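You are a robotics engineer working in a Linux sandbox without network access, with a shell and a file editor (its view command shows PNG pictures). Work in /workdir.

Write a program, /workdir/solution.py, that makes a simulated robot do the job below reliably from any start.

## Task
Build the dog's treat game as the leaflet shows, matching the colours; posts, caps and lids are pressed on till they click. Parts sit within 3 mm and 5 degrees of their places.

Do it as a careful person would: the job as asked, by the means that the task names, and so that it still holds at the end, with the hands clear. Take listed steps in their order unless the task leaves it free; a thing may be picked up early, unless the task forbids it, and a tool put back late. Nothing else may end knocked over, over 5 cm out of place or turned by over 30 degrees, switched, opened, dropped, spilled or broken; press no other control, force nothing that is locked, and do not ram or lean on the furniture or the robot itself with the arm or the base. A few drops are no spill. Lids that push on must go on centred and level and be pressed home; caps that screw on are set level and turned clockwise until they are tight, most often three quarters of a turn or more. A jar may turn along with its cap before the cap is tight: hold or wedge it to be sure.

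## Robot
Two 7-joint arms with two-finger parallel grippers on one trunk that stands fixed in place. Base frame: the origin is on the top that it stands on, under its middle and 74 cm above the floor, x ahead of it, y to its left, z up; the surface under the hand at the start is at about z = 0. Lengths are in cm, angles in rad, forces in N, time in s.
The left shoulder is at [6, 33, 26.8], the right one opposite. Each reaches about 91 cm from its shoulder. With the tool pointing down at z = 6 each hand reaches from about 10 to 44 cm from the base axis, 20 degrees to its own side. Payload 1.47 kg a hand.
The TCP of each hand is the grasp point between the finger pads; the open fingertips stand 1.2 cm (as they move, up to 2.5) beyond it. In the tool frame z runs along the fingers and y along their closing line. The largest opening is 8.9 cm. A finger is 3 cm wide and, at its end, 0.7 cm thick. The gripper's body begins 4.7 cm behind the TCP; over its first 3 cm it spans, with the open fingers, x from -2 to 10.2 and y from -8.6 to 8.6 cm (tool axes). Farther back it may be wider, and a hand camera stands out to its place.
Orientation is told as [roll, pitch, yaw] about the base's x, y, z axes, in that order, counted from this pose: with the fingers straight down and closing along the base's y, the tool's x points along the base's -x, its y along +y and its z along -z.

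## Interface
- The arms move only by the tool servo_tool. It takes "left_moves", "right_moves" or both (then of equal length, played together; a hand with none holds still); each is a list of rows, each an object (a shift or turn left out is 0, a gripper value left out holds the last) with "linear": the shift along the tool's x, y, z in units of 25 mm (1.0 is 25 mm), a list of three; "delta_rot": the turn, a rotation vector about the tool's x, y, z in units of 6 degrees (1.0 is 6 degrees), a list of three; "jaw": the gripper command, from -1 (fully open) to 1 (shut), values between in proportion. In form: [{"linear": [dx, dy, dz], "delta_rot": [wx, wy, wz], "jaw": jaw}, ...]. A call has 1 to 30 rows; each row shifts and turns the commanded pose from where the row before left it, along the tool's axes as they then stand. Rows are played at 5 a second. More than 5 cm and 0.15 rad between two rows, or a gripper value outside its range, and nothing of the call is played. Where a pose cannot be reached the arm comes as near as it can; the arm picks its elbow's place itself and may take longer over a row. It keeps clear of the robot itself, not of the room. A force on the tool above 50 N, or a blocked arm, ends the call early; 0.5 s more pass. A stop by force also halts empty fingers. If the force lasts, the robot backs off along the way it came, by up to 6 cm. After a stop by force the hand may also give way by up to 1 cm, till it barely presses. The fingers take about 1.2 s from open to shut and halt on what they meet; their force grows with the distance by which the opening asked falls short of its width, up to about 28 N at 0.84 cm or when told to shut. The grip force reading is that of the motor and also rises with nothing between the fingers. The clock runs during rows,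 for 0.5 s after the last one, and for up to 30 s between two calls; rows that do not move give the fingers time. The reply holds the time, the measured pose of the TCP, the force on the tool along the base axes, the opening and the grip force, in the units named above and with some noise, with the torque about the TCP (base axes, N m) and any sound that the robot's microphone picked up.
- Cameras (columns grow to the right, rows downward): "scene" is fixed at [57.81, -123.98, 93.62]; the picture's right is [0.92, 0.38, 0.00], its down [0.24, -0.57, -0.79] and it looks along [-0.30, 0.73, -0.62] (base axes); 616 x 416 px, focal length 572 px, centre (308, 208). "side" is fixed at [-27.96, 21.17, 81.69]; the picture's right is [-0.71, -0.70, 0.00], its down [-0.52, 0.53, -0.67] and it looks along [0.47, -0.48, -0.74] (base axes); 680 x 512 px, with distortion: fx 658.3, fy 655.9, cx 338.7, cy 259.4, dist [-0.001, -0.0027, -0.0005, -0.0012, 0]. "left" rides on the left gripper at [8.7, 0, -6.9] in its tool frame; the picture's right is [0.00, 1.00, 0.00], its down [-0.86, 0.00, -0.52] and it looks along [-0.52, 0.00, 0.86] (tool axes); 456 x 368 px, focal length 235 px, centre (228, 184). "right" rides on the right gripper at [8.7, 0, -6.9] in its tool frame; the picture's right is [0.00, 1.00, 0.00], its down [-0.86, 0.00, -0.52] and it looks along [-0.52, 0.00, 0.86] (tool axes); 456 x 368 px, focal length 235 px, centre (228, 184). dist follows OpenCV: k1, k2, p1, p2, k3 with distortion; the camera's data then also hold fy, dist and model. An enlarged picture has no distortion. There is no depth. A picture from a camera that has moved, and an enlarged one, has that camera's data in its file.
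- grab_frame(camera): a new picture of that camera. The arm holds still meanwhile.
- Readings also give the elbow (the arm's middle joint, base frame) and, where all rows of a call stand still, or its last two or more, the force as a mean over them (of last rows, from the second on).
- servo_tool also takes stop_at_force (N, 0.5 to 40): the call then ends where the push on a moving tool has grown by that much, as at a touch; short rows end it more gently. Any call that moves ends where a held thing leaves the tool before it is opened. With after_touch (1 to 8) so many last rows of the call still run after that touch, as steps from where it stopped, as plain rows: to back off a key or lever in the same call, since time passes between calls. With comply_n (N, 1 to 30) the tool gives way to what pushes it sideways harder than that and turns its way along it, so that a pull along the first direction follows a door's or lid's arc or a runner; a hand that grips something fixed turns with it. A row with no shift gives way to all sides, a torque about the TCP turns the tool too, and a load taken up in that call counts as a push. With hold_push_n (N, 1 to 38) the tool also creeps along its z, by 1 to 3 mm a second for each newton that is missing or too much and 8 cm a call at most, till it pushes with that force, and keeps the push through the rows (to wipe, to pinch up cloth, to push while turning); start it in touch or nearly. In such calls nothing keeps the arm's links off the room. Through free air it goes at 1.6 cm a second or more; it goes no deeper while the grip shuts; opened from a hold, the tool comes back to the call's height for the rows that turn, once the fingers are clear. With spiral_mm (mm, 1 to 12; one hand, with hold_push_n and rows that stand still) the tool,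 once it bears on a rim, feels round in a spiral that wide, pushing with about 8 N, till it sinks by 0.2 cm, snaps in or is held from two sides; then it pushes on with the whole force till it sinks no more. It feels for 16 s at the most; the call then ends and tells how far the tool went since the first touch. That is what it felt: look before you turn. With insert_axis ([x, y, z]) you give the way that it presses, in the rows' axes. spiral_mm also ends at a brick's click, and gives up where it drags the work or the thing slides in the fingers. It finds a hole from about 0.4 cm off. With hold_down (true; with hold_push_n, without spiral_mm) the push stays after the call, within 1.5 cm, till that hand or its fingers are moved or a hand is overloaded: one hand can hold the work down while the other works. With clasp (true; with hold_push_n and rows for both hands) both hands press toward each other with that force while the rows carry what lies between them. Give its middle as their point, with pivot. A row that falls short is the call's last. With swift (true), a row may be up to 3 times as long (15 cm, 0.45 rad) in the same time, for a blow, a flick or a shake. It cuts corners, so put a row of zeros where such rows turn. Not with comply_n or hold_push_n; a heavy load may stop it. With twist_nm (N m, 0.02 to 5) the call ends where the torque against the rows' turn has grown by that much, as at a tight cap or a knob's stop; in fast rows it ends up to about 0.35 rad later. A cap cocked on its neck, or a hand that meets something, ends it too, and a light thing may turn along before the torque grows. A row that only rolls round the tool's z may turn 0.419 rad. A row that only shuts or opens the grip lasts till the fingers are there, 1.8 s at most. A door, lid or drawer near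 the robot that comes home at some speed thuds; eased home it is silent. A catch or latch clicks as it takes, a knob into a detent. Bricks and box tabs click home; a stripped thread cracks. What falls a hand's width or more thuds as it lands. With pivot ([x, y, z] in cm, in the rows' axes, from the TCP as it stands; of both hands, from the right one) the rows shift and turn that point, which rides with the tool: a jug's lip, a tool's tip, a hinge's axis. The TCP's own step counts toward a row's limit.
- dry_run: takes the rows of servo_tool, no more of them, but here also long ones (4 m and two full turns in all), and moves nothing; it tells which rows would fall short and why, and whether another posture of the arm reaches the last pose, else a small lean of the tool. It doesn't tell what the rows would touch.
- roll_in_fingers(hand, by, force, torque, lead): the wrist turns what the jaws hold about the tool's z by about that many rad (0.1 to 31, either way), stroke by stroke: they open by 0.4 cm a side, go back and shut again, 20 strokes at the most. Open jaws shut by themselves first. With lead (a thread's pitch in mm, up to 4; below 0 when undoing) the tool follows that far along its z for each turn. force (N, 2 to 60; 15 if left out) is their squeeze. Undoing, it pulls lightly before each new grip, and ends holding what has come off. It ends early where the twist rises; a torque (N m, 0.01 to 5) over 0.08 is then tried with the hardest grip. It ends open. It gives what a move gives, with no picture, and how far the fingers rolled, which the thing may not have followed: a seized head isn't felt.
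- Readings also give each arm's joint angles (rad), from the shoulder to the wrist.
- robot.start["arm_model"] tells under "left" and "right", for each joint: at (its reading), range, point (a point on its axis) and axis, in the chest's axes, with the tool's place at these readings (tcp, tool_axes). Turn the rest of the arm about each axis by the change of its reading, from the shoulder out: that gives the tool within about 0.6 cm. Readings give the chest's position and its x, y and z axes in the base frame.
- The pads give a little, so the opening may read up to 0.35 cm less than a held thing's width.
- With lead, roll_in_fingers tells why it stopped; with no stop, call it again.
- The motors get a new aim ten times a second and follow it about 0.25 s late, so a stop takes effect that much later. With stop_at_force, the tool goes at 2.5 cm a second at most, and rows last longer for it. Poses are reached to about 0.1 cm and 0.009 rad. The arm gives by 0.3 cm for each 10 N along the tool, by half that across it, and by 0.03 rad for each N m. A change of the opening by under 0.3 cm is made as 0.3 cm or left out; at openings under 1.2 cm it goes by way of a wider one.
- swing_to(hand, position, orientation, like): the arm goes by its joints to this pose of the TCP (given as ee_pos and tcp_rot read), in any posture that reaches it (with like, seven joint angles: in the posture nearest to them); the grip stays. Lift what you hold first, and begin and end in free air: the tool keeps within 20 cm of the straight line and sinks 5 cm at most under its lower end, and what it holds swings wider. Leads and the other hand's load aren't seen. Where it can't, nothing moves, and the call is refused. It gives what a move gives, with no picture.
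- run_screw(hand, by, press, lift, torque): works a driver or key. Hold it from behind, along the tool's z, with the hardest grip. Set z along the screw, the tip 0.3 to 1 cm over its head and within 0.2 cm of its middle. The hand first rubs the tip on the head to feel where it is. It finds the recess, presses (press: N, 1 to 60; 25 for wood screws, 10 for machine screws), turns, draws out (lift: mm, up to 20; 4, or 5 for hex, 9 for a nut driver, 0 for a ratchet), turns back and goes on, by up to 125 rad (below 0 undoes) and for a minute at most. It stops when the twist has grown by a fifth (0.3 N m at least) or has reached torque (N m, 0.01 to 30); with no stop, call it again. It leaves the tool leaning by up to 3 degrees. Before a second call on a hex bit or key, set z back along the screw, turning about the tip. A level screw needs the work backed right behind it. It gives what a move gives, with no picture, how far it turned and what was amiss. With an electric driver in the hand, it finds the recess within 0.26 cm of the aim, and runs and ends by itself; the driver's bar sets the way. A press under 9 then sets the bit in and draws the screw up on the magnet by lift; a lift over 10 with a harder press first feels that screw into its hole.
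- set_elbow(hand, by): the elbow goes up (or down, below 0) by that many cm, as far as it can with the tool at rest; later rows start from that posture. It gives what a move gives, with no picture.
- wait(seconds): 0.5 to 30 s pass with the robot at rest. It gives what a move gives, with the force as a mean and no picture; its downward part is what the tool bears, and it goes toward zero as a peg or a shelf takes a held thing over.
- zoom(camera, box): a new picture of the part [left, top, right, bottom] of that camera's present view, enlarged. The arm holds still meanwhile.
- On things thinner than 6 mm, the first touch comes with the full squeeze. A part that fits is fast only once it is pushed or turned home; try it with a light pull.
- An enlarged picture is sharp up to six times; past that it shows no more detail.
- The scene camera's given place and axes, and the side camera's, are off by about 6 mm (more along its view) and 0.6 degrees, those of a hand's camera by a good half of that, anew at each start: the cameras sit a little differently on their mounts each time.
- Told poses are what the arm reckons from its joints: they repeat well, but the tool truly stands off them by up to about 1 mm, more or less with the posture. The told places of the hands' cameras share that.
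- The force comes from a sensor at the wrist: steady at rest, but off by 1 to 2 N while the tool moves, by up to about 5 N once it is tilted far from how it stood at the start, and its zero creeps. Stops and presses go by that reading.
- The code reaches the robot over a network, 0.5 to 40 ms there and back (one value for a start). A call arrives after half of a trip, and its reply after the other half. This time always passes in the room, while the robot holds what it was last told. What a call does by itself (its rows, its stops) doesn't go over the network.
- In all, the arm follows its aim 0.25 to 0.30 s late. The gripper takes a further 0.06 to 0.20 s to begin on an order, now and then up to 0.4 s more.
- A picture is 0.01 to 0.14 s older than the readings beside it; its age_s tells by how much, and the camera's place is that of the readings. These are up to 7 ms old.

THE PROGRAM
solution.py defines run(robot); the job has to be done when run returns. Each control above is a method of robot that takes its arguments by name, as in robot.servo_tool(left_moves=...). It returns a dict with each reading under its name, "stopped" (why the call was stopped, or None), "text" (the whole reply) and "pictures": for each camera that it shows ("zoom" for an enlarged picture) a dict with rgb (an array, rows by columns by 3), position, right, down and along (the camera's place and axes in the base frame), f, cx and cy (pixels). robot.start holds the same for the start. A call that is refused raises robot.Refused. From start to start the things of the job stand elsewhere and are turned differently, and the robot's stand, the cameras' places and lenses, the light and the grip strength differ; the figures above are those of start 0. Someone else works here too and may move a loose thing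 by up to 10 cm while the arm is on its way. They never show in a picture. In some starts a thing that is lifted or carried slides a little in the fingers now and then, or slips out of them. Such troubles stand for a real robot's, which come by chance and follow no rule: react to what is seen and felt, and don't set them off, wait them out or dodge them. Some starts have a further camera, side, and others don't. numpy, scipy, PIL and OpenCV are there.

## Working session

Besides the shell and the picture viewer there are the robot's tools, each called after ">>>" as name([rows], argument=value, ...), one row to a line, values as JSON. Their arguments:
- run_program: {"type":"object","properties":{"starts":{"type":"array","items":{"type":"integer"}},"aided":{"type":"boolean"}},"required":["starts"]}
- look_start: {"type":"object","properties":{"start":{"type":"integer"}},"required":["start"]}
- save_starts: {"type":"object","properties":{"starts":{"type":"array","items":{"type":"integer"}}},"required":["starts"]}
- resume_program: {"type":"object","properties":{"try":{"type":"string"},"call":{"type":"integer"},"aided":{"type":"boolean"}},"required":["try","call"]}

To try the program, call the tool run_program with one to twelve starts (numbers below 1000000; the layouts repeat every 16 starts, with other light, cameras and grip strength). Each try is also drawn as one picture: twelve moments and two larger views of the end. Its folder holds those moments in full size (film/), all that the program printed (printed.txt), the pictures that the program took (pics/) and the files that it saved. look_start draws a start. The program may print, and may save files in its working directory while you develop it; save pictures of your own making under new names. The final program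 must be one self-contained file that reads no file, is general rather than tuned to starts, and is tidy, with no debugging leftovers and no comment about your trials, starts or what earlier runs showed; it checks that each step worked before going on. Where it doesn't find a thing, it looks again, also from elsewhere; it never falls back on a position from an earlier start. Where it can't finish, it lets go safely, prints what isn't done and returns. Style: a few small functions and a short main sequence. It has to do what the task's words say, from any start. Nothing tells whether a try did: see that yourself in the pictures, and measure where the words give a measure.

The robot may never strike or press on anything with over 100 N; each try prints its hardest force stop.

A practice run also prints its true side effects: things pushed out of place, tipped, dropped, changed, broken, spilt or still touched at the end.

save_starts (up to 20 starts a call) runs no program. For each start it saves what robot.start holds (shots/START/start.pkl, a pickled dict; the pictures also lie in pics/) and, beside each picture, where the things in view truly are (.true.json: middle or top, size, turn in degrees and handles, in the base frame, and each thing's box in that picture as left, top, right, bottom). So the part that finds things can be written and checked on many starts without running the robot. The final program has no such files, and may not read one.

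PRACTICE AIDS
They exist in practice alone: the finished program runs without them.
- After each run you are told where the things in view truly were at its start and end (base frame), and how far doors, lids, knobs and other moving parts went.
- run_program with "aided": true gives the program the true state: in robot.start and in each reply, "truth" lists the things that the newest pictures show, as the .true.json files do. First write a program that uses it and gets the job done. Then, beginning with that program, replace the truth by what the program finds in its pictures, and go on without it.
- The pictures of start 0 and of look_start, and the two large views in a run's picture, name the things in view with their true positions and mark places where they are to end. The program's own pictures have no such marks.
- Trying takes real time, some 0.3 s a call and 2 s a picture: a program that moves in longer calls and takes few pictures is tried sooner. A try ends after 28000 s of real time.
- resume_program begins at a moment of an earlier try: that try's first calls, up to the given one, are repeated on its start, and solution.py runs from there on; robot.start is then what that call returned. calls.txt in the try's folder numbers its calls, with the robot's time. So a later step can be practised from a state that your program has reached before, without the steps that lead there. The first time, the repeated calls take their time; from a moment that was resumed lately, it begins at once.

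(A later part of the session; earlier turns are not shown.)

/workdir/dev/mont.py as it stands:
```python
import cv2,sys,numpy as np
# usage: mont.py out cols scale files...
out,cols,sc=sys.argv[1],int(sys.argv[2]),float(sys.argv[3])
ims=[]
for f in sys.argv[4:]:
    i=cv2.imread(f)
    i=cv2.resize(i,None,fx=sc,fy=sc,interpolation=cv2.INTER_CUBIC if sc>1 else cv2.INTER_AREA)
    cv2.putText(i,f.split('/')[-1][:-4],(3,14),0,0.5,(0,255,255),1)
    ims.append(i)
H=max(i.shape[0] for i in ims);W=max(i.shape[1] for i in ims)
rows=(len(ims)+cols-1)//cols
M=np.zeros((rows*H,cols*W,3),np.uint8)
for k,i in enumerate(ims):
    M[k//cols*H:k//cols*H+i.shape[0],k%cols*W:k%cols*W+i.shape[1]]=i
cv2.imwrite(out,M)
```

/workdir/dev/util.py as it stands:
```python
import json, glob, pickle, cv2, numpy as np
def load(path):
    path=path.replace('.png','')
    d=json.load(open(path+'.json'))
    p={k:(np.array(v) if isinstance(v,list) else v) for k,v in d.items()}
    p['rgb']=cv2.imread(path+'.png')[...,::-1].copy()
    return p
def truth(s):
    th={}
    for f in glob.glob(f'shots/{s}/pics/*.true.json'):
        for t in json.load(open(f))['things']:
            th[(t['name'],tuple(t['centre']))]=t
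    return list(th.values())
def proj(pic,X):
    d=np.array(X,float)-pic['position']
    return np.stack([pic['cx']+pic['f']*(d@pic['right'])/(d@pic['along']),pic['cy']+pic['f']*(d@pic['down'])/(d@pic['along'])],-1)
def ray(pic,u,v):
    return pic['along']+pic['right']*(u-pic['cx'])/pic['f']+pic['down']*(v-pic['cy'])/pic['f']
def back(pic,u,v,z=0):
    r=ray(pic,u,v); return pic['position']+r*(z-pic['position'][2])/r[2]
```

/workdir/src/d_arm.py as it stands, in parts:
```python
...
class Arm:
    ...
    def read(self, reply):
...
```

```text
truly, at the start (base frame, cm): treat game board middle [23.7, -23.0, 1.4], turned -81.0 degrees; green cup middle [29.2, -43.3, 2.3], turned 101.0 degrees; green cup middle [35.5, -56.5, 2.3], turned 71.0 degrees; green cup middle [30.6, -66.9, 2.3], turned 81.0 degrees; treat tube middle [18.5, -46.7, 5.0], turned -70.0 degrees; treat tube middle [21.7, -64.3, 5.0], turned -118.0 degrees; red post middle [17.4, 15.8, 6.0], turned -114.0 degrees; red post cap middle [15.8, 6.2, 1.0], turned -51.0 degrees; yellow post middle [8.7, 2.8, 6.0], turned -57.0 degrees; yellow post cap middle [24.3, 4.5, 1.0], turned -85.0 degrees; blue post middle [12.5, -3.2, 6.0], turned -115.0 degrees; blue post cap middle [20.0, -1.6, 1.0], turned -84.0 degrees; orange lid middle [43.5, -0.8, 0.8], turned 98.0 degrees; orange lid middle [26.5, 14.3, 0.8], turned 107.0 degrees; leaflet middle [62.0, -23.5, 13.3], turned -98.0 degrees
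truly, at the end (base frame, cm): treat game board middle [23.7, -23.0, 1.4], turned -81.0 degrees; green cup middle [29.2, -43.3, 2.3], turned 101.0 degrees; green cup middle [35.5, -56.5, 2.3], turned 71.0 degrees; green cup middle [30.6, -66.9, 2.3], turned 81.0 degrees; treat tube middle [18.5, -46.7, 5.0], turned -70.0 degrees; treat tube middle [21.7, -64.3, 5.0], turned -118.0 degrees; red post middle [17.4, 15.8, 6.0], turned -114.0 degrees; red post cap middle [15.8, 6.2, 1.0], turned -51.0 degrees; yellow post middle [8.7, 2.8, 6.0], turned -57.0 degrees; yellow post cap middle [24.3, 4.5, 1.0], turned -85.0 degrees; blue post middle [12.5, -3.2, 6.0], turned -115.0 degrees; blue post cap middle [20.0, -1.6, 1.0], turned -84.0 degrees; orange lid middle [43.5, -0.8, 0.8], turned 98.0 degrees; orange lid middle [26.5, 14.3, 0.8], turned 107.0 degrees; leaflet middle [62.0, -23.5, 13.3], turned -98.0 degrees
lookout left [32.98  0.   45.04 -0.   -0.   -0.54] [ 0.023 -0.871 -0.012  2.299 -0.017  1.173  0.014] [-13.    33.51  49.71]
elbow left [33.    0.   45.05 -0.   -0.   -0.54] [ 0.024 -0.871 -0.012  2.297 -0.017  1.173  0.014] [-13.    33.51  49.71]
lookout right [32.97  0.   45.04  0.   -0.   -0.55] [-0.276 -0.888  0.141  2.297  0.204  1.192 -0.182] [-12.49 -26.99  49.33]
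elbow right [32.98 -0.   45.03  0.    0.   -0.54] [-0.278 -0.888  0.141  2.295  0.204  1.192 -0.182] [-12.49 -26.99  49.33]
park left [27.95  0.25 45.06  0.   -0.    0.  ] [-0.084 -0.565 -0.098  1.902 -0.052  1.806  0.072] [-5.3  32.6  54.28]
park right [27.98 -0.25 45.02 -0.    0.    0.  ] [-0.422 -0.565  0.099  1.902  0.058  1.805 -0.072] [ -4.09 -27.91  54.29]
survey right [ 2.408e+01 -7.900e-01  3.606e+01  1.000e-02  0.000e+00 -4.500e-01] [-0.682 -1.236 -0.051  2.63  -0.084  1.297  0.08 ] [-14.3  -16.9   41.39]
survey right [ 2.822e+01  1.320e+00  3.593e+01 -1.000e-02 -0.000e+00 -4.500e-01] [ 0.546 -1.203  0.374  2.55   0.592  1.377 -0.565] [-16.9  -44.69  41.89]
survey right [ 2.41e+01  5.10e-01  3.58e+01  1.00e-02  1.00e-02 -4.50e-01] [ 0.108 -1.26   0.168  2.625  0.307  1.349 -0.328] [-20.3  -34.99  40.69]
elbow right [ 2.411e+01  5.100e-01  3.590e+01  1.000e-02  1.000e-02 -4.400e-01] [ 0.267 -1.239  0.103  2.628  0.19   1.314 -0.206] [-19.19 -39.3   41.31]
calib right [20.33  0.52 21.99 -1.51 -0.    0.  ] [-0.19  -1.19   0.508  2.782  0.468  1.51   0.972] [-18.5  -25.7   41.99]
calib right [20.34  0.52 18.01 -0.    0.    0.  ] [ 0.269 -1.035  0.225  2.916  0.206  1.257 -0.195] [-16.09 -37.93  46.2 ]
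calib right [20.26  0.52 21.91  1.5  -0.   -0.  ] [ 0.698 -1.047 -0.14   2.819 -0.126  1.365 -1.36 ] [-10.99 -48.21  45.99]
elbow right [20.3   0.52 21.96  1.5  -0.   -0.  ] [ 0.698 -1.047 -0.138  2.817 -0.126  1.363 -1.358] [-10.99 -48.21  45.99]

start 11: the program ran to its end; ended at 61 s after 37 calls; force stops 0; side effects: none; picture: runs/010_start11/film.png
truly, at the start (base frame, cm): treat game board middle [34.3, -27.8, 1.4], turned -108.0 degrees; green cup middle [34.6, -50.6, 2.3], turned 75.0 degrees; green cup middle [41.5, -59.5, 2.3], turned 76.0 degrees; green cup middle [32.6, -66.1, 2.3], turned 120.0 degrees; treat tube middle [15.4, -53.4, 5.0], turned -89.0 degrees; treat tube middle [24.2, -56.1, 5.0], turned -108.0 degrees; red post middle [16.9, 5.4, 6.0], turned -124.0 degrees; red post cap middle [27.2, 9.2, 1.0], turned -119.0 degrees; yellow post middle [12.2, -1.4, 6.0], turned -55.0 degrees; yellow post cap middle [34.5, 2.4, 1.0], turned -99.0 degrees; blue post middle [24.5, -4.9, 6.0], turned -54.0 degrees; blue post cap middle [31.9, -5.1, 1.0], turned -71.0 degrees; orange lid middle [42.9, -5.5, 0.8], turned 79.0 degrees; orange lid middle [52.2, 4.2, 0.8], turned 125.0 degrees; leaflet middle [62.4, -28.8, 13.3], turned -96.0 degrees
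truly, at the end (base frame, cm): treat game board middle [34.3, -27.8, 1.4], turned -108.0 degrees; green cup middle [34.6, -50.6, 2.3], turned 75.0 degrees; green cup middle [41.5, -59.5, 2.3], turned 76.0 degrees; green cup middle [32.6, -66.1, 2.3], turned 120.0 degrees; treat tube middle [15.4, -53.4, 5.0], turned -89.0 degrees; treat tube middle [24.2, -56.1, 5.0], turned -108.0 degrees; red post middle [16.9, 5.4, 6.0], turned -124.0 degrees; red post cap middle [27.2, 9.2, 1.0], turned -119.0 degrees; yellow post middle [12.2, -1.4, 6.0], turned -55.0 degrees; yellow post cap middle [34.5, 2.4, 1.0], turned -99.0 degrees; blue post middle [24.5, -4.9, 6.0], turned -54.0 degrees; blue post cap middle [31.9, -5.1, 1.0], turned -71.0 degrees; orange lid middle [42.9, -5.5, 0.8], turned 79.0 degrees; orange lid middle [52.2, 4.2, 0.8], turned 125.0 degrees; leaflet middle [62.4, -28.8, 13.3], turned -96.0 degrees
lookout left [33.03  0.   44.99 -0.    0.   -0.54] [-0.225 -0.874  0.117  2.292  0.164  1.19  -0.145] [-12.5   28.11  49.61]
elbow left [33.05  0.   45.01 -0.    0.   -0.54] [-0.225 -0.874  0.117  2.29   0.162  1.19  -0.147] [-12.5   28.11  49.61]
lookout right [33.    0.   44.94  0.    0.   -0.54] [-0.049 -0.871  0.024  2.3    0.038  1.173 -0.035] [-13.   -31.9   49.69]
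elbow right [33.    0.   44.94 -0.    0.   -0.54] [-0.049 -0.871  0.024  2.3    0.04   1.173 -0.035] [-13.   -31.9   49.69]
park left [27.96  0.25 45.07  0.   -0.   -0.  ] [-0.346 -0.565  0.054  1.904  0.033  1.801 -0.042] [-4.49 28.9  54.39]
park right [27.97 -0.25 45.09  0.    0.   -0.  ] [-0.162 -0.565 -0.052  1.904 -0.028  1.801  0.035] [ -5.21 -31.51  54.31]
survey right [ 2.404e+01 -9.000e-01  3.594e+01 -0.000e+00 -1.000e-02 -4.500e-01] [-0.525 -1.262 -0.155  2.625 -0.291  1.346  0.305] [-17.2  -20.5   40.71]
survey left [36.68 -0.78 35.94  0.    0.   -0.45] [ 0.18  -0.827  0.415  2.428  0.461  1.077 -0.379] [-12.41  34.19  50.19]
survey right [24.05  0.18 35.95  0.   -0.   -0.45] [ 0.035 -1.243  0.065  2.635  0.11   1.299 -0.115] [-20.08 -33.59  41.21]
elbow right [24.07  0.18 35.97  0.   -0.   -0.45] [ 0.035 -1.241  0.065  2.634  0.11   1.299 -0.115] [-19.99 -33.6   41.22]
calib right [28.69  0.18 22.07 -1.5   0.    0.  ] [-0.473 -0.761  0.552  2.609  0.394  1.243  1.129] [ -7.9  -22.81  51.1 ]
calib right [28.77  0.18 17.95  0.    0.   -0.  ] [-0.101 -0.618  0.269  2.717  0.18   1.03  -0.159] [ -6.59 -30.31  53.61]
calib right [28.78  0.18 22.01  1.5  -0.    0.  ] [ 0.236 -0.639 -0.045  2.625 -0.033  1.157 -1.466] [ -6.91 -36.31  53.39]
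elbow right [28.78  0.18 22.05  1.5  -0.    0.  ] [ 0.236 -0.641 -0.045  2.625 -0.033  1.157 -1.464] [ -6.91 -36.31  53.39]

start 12: the program ran to its end; ended at 58 s after 35 calls; force stops 0; side effects: none; picture: runs/010_start12/film.png
truly, at the start (base frame, cm): treat game board middle [24.1, -23.1, 1.4], turned -79.0 degrees; green cup middle [30.7, -44.8, 2.3], turned 97.0 degrees; green cup middle [31.8, -56.4, 2.3], turned 90.0 degrees; green cup middle [42.1, -64.8, 2.3], turned 105.0 degrees; treat tube middle [21.9, -48.2, 5.0], turned -98.0 degrees; treat tube middle [13.6, -63.8, 5.0], turned -114.0 degrees; red post middle [10.1, 0.3, 6.0], turned -111.0 degrees; red post cap middle [24.1, 13.1, 1.0], turned -93.0 degrees; yellow post middle [17.0, 8.7, 6.0], turned -114.0 degrees; yellow post cap middle [29.3, 3.2, 1.0], turned -63.0 degrees; blue post middle [17.6, -0.8, 6.0], turned -77.0 degrees; blue post cap middle [39.2, -9.8, 1.0], turned -109.0 degrees; orange lid middle [47.8, -3.0, 0.8], turned 78.0 degrees; orange lid middle [37.2, 14.5, 0.8], turned 83.0 degrees; leaflet middle [56.4, -37.3, 13.3], turned -107.0 degrees
truly, at the end (base frame, cm): treat game board middle [24.1, -23.1, 1.4], turned -79.0 degrees; green cup middle [30.7, -44.8, 2.3], turned 97.0 degrees; green cup middle [31.8, -56.4, 2.3], turned 90.0 degrees; green cup middle [42.1, -64.8, 2.3], turned 105.0 degrees; treat tube middle [21.9, -48.2, 5.0], turned -98.0 degrees; treat tube middle [13.6, -63.8, 5.0], turned -114.0 degrees; red post middle [10.1, 0.3, 6.0], turned -111.0 degrees; red post cap middle [24.1, 13.1, 1.0], turned -93.0 degrees; yellow post middle [17.0, 8.7, 6.0], turned -114.0 degrees; yellow post cap middle [29.3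, 3.2, 1.0], turned -63.0 degrees; blue post middle [17.6, -0.8, 6.0], turned -77.0 degrees; blue post cap middle [39.2, -9.8, 1.0], turned -109.0 degrees; orange lid middle [47.8, -3.0, 0.8], turned 78.0 degrees; orange lid middle [37.2, 14.5, 0.8], turned 83.0 degrees; leaflet middle [56.4, -37.3, 13.3], turned -107.0 degrees
lookout left [33.07 -0.   45.03  0.    0.   -0.54] [-2.000e-03 -8.660e-01  3.000e-03  2.293e+00  2.000e-03  1.176e+00
  0.000e+00] [-12.9   32.91  49.78]
elbow left [33.06 -0.   45.04  0.    0.   -0.54] [-2.000e-03 -8.660e-01  3.000e-03  2.293e+00  0.000e+00  1.176e+00
 -2.000e-03] [-12.9   32.91  49.78]
lookout right [33.   -0.   44.92  0.    0.   -0.54] [-0.422 -0.906  0.211  2.293  0.311  1.218 -0.278] [-11.7  -23.79  48.91]
elbow right [33.   -0.   44.94  0.    0.   -0.54] [-0.244 -0.883  0.126  2.299  0.182  1.187 -0.161] [-12.62 -27.7   49.4 ]
park left [27.96  0.25 44.98  0.    0.   -0.  ] [-0.112 -0.571 -0.08   1.909 -0.047  1.798  0.063] [-5.41 32.1  54.3 ]
park right [27.97 -0.25 45.02  0.   -0.    0.  ] [-0.37  -0.565  0.073  1.904  0.037  1.803 -0.052] [ -4.4 -28.6  54.4]
survey right [23.98 -0.76 35.95  0.    0.   -0.45] [-0.611 -1.241 -0.063  2.632 -0.11   1.304  0.115] [-15.49 -18.42  41.31]
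survey right [27.71  1.33 35.99 -0.   -0.   -0.45] [ 0.597 -1.206  0.349  2.559  0.559  1.37  -0.541] [-16.18 -45.91  41.91]
survey right [ 2.397e+01  5.000e-01  3.597e+01  1.000e-02  0.000e+00 -4.500e-01] [ 0.141 -1.264  0.148  2.627  0.274  1.34  -0.293] [-20.23 -35.9   40.61]
elbow right [ 2.398e+01  5.000e-01  3.598e+01  1.000e-02  0.000e+00 -4.500e-01] [ 0.3   -1.244  0.084  2.632  0.155  1.309 -0.169] [-18.97 -40.31  41.1 ]
calib right [20.65  0.5  21.93 -1.51 -0.    0.  ] [-0.164 -1.155  0.49   2.782  0.447  1.48   1.005] [-18.18 -26.5   42.89]
calib right [20.6   0.5  18.04  0.    0.    0.  ] [ 0.297 -1.014  0.185  2.913  0.168  1.241 -0.161] [-15.48 -38.51  46.7 ]
calib right [20.62  0.5  22.05  1.5   0.   -0.  ] [ 0.707 -1.03  -0.166  2.806 -0.141  1.36  -1.347] [-10.5 -48.3  46.3]
elbow right [20.62  0.5  22.05  1.5   0.   -0.  ] [ 0.707 -1.031 -0.164  2.806 -0.141  1.358 -1.346] [-10.5 -48.3  46.3]
```

```bash
cd /workdir; ls runs; ls runs/*_start1/pics
```

```text
002_start3
003_start0
004_start0
006_start0
007_start0
007_start16
008_start0
009_start0
010_start1
010_start10
010_start11
010_start12
010_start2
010_start3
010_start4
010_start5
010_start6
010_start7
010_start8
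010_start9
000_left.json
000_left.png
000_right.json
000_right.png
000_scene.json
000_scene.png
000_side.json
000_side.png
014_left.json
014_left.png
015_right.json
015_right.png
016_scene.json
016_scene.png
017_side.json
017_side.png
021_scene.json
021_scene.png
022_side.json
022_side.png
024_right.json
024_right.png
027_right.json
027_right.png
029_right.json
029_right.png
033_right.json
033_right.png
034_zoom.json
034_zoom.png
036_right.json
036_right.png
037_zoom.json
037_zoom.png
040_right.json
040_right.png
041_zoom.json
041_zoom.png
```

```bash
cd /workdir; f=""; for s in 1 3 4 7; do f="$f $(ls runs/010_start$s/pics/*_{left,right}.png | grep -v /000_ | sort | head -5)"; done; python3 dev/mont.py dev/a.png 5 0.85 $f
```

```text
(no output)
```

View /workdir/dev/a.png

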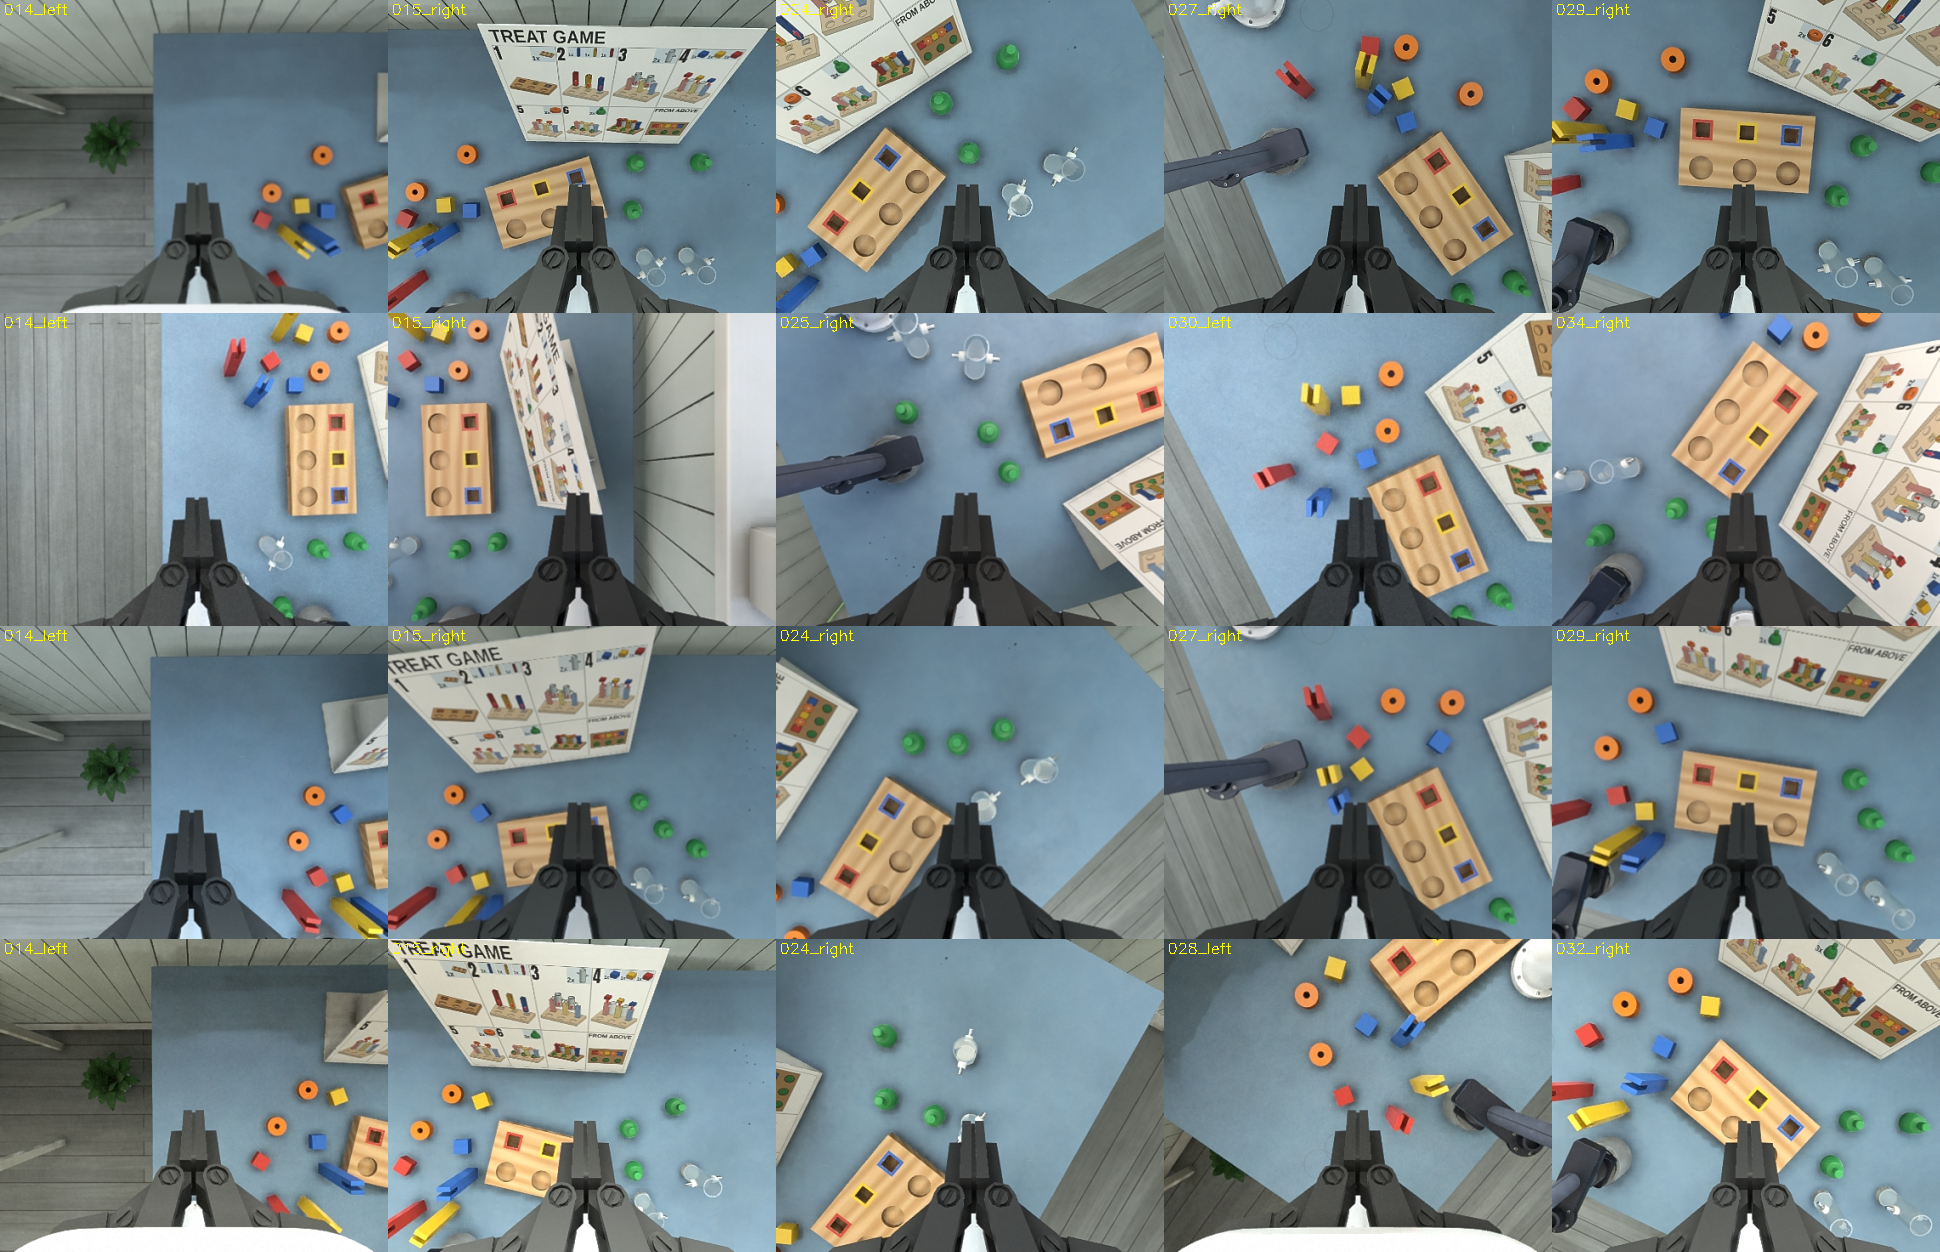

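```bash
cd /workdir; cat > dev/c2.py <<'EOF'
import sys; sys.path.insert(0,'dev')
from util import *
import matplotlib; matplotlib.use('Agg')
import matplotlib.pyplot as plt
pts={}
for s in range(1,13):
    tr=truth(s)
    for f in sorted(glob.glob(f'runs/010_start{s}/pics/*.png')):
        if '/000_' in f or 'zoom' in f: continue
        p=load(f); rgb=cv2.GaussianBlur(p['rgb'].astype(np.float32),(0,0),0.7); H,W=rgb.shape[:2]
        def add(name,X):
            for x in X:
                if (np.array(x)-p['position'])@p['along']<5: continue
                u=proj(p,x)
                if 0<u[0]<W-1 and 0<u[1]<H-1: pts.setdefault(name,[]).append(np.r_[rgb[int(u[1]),int(u[0])],s,'left' in f or 'right' in f])
        rng=np.random.default_rng(0)
        for t in tr:
            c=np.array(t['centre']); n=t['name']
            if n.endswith('post'): add(n.split()[0],[c+[0,0,z] for z in(-4,-1,2)])
            elif n.endswith('cap') or n.endswith('cup'): add(n.split()[0],[c+rng.uniform(-.5,.5,3) for _ in range(3)])
            elif n.endswith('lid'): add('orange',[c+[1.6*np.cos(a),1.6*np.sin(a),.7] for a in(0,2,4)])
            elif n.endswith('board'):
                a=np.radians(t['yaw']); R=np.array([[np.cos(a),-np.sin(a)],[np.sin(a),np.cos(a)]])
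                add('wood',[np.r_[c[:2]+R@[x,y],2.7] for x in(-5,5) for y in(-6,0,6)])
                add('table',[np.r_[c[:2]+R@[x,y],0] for x in(-50,-30,-10,10,30,50) for y in(-11,11)])
fig,ax=plt.subplots(2,1,figsize=(16,14))
col=dict(red='r',yellow='y',blue='b',green='g',orange='orange',wood='brown',table='c')
for k,v in pts.items():
    v=np.array(v); hsv=cv2.cvtColor(v[None,:,:3].astype(np.float32)/255,cv2.COLOR_RGB2HSV)[0]
    h=(hsv[:,0]+30)%360-30
    ax[0].scatter(h,hsv[:,1],s=4,c=col[k],alpha=.5)
    if k in('blue','table'):
        m=(h>180)&(h<240); ax[1].scatter(h[m],hsv[m,1],s=8,c=col[k],alpha=.5)
ax[0].set_xlim(-30,240); ax[0].grid(); ax[1].grid(); plt.tight_layout(); plt.savefig('dev/a.png',dpi=90)
EOF
python3 dev/c2.py
```

```text
Traceback (most recent call last):
  File "/workdir/dev/c2.py", line 3, in <module>
    import matplotlib; matplotlib.use('Agg')
    ^^^^^^^^^^^^^^^^^
ModuleNotFoundError: No module named 'matplotlib'
```

View /workdir/dev/a.png

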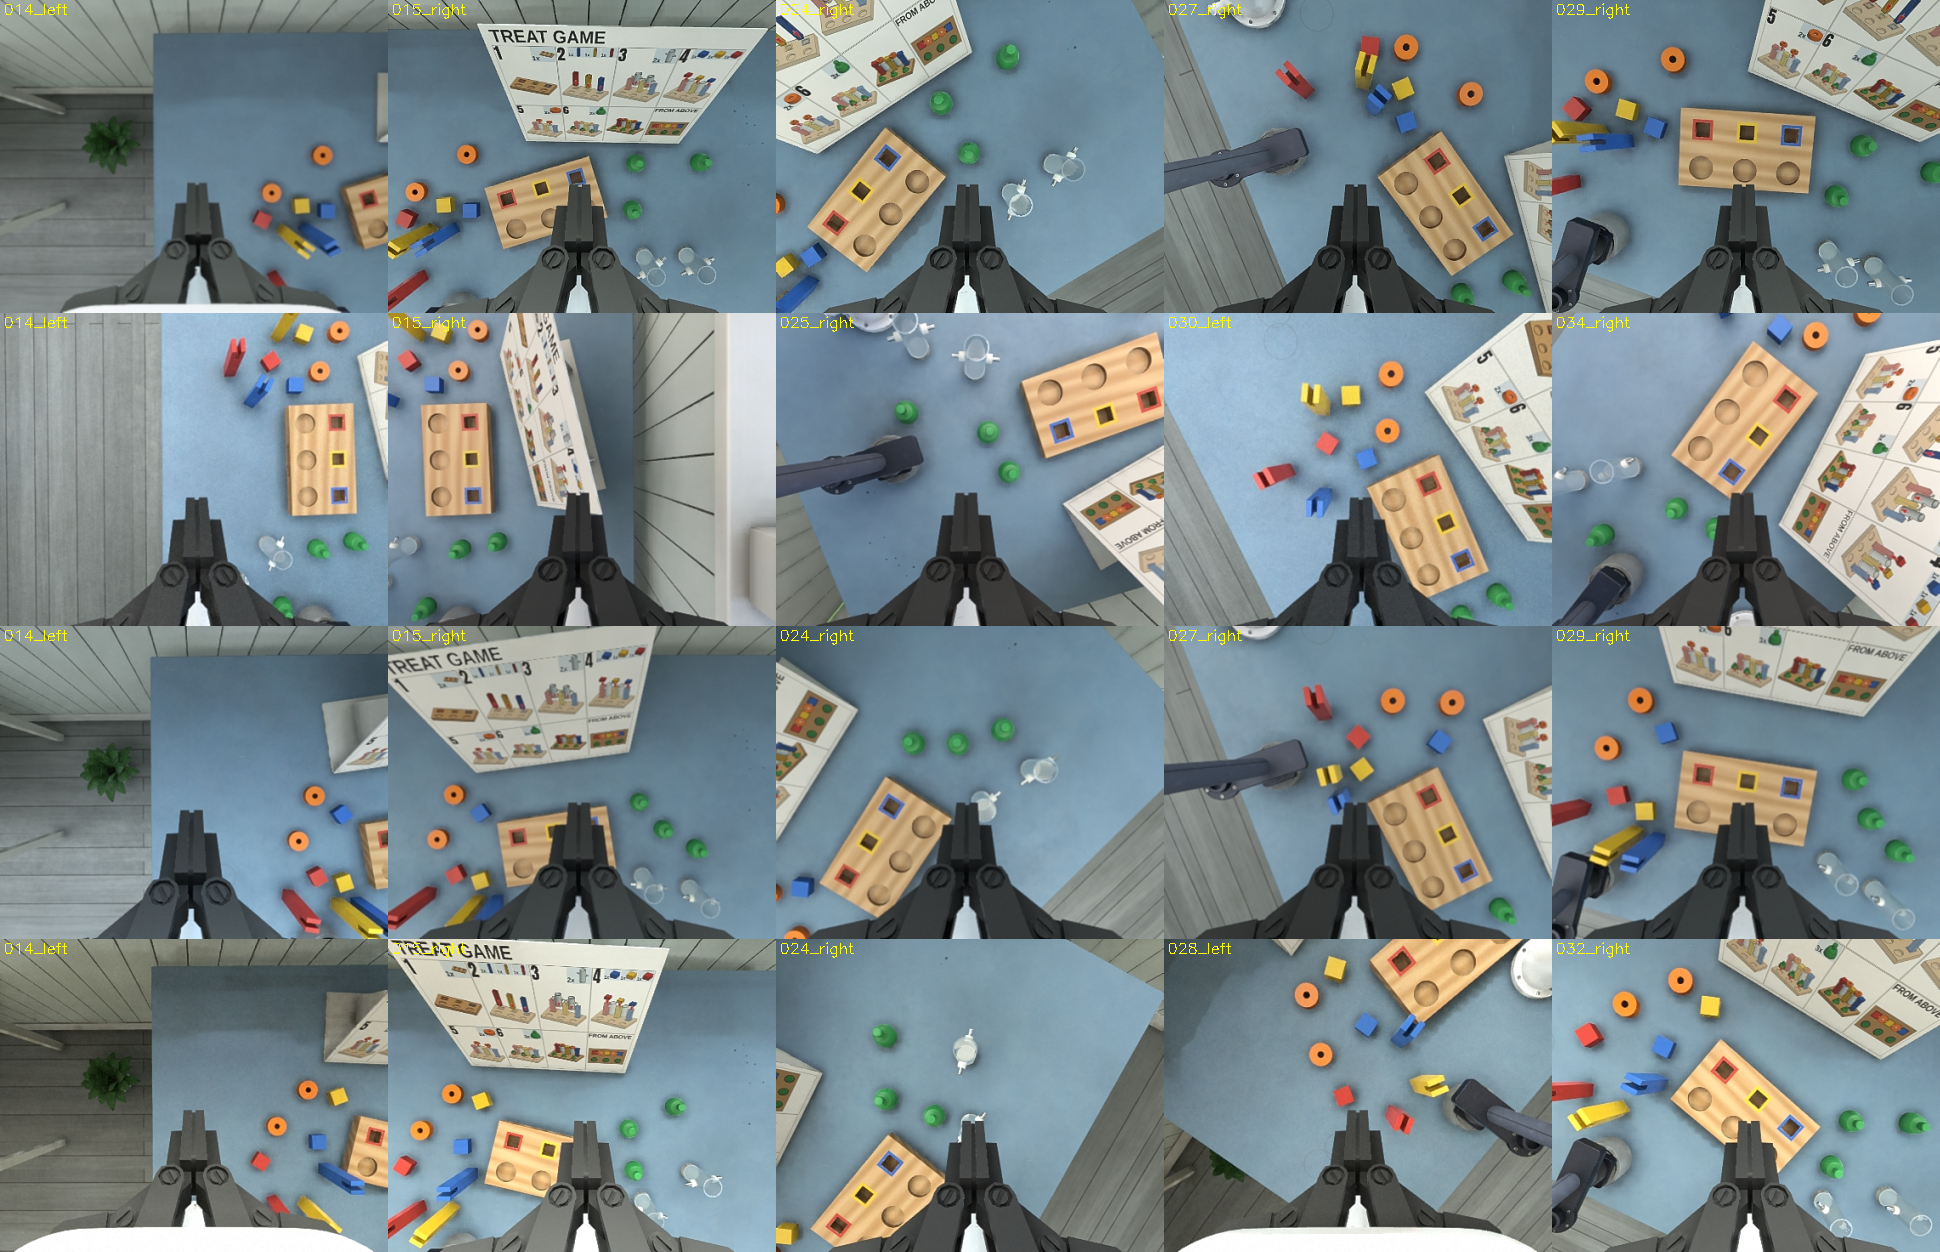

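```bash
cd /workdir; python3 - <<'EOF'
s=open('dev/c2.py').read()
s=s.replace("import matplotlib; matplotlib.use('Agg')\nimport matplotlib.pyplot as plt\n","")
s=s[:s.index('fig,ax')]+'''
col=dict(red=(0,0,255),yellow=(0,200,220),blue=(255,0,0),green=(0,160,0),orange=(0,120,255),wood=(40,70,110),table=(200,200,0))
im=np.full((1200,1400,3),255,np.uint8)
for h in range(-30,250,10): cv2.line(im,((h+30)*5,0),((h+30)*5,500),(220,220,220)); cv2.putText(im,str(h),((h+30)*5,515),0,.35,0)
for t in range(11): cv2.line(im,(0,500-t*50),(1400,500-t*50),(220,220,220))
for t in np.arange(-1.5,1.6,.25):
    cv2.line(im,(int(700+t*300),530),(int(700+t*300),1200),(220,220,220) if t else 0); cv2.line(im,(0,int(780-t*300)),(1400,int(780-t*300)),(220,220,220) if t else 0) if t<.8 else 0
for k,v in pts.items():
    v=np.array(v); hsv=cv2.cvtColor(v[None,:,:3].astype(np.float32)/255,cv2.COLOR_RGB2HSV)[0]
    h=(hsv[:,0]+30)%360
    L=np.log(v[:,:3]+4)
    for a,b,l in zip(h,hsv[:,1],L):
        cv2.circle(im,(int(a*5),int(500-b*500)),1,col[k],-1)
        cv2.circle(im,(int(700+300*(l[0]-l[1])),int(780-300*(l[2]-l[1]))),1,col[k],-1)
cv2.imwrite('dev/a.png',im)
'''
open('dev/c2.py','w').write(s)
EOF
python3 dev/c2.py
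```

```text
(no output)
```

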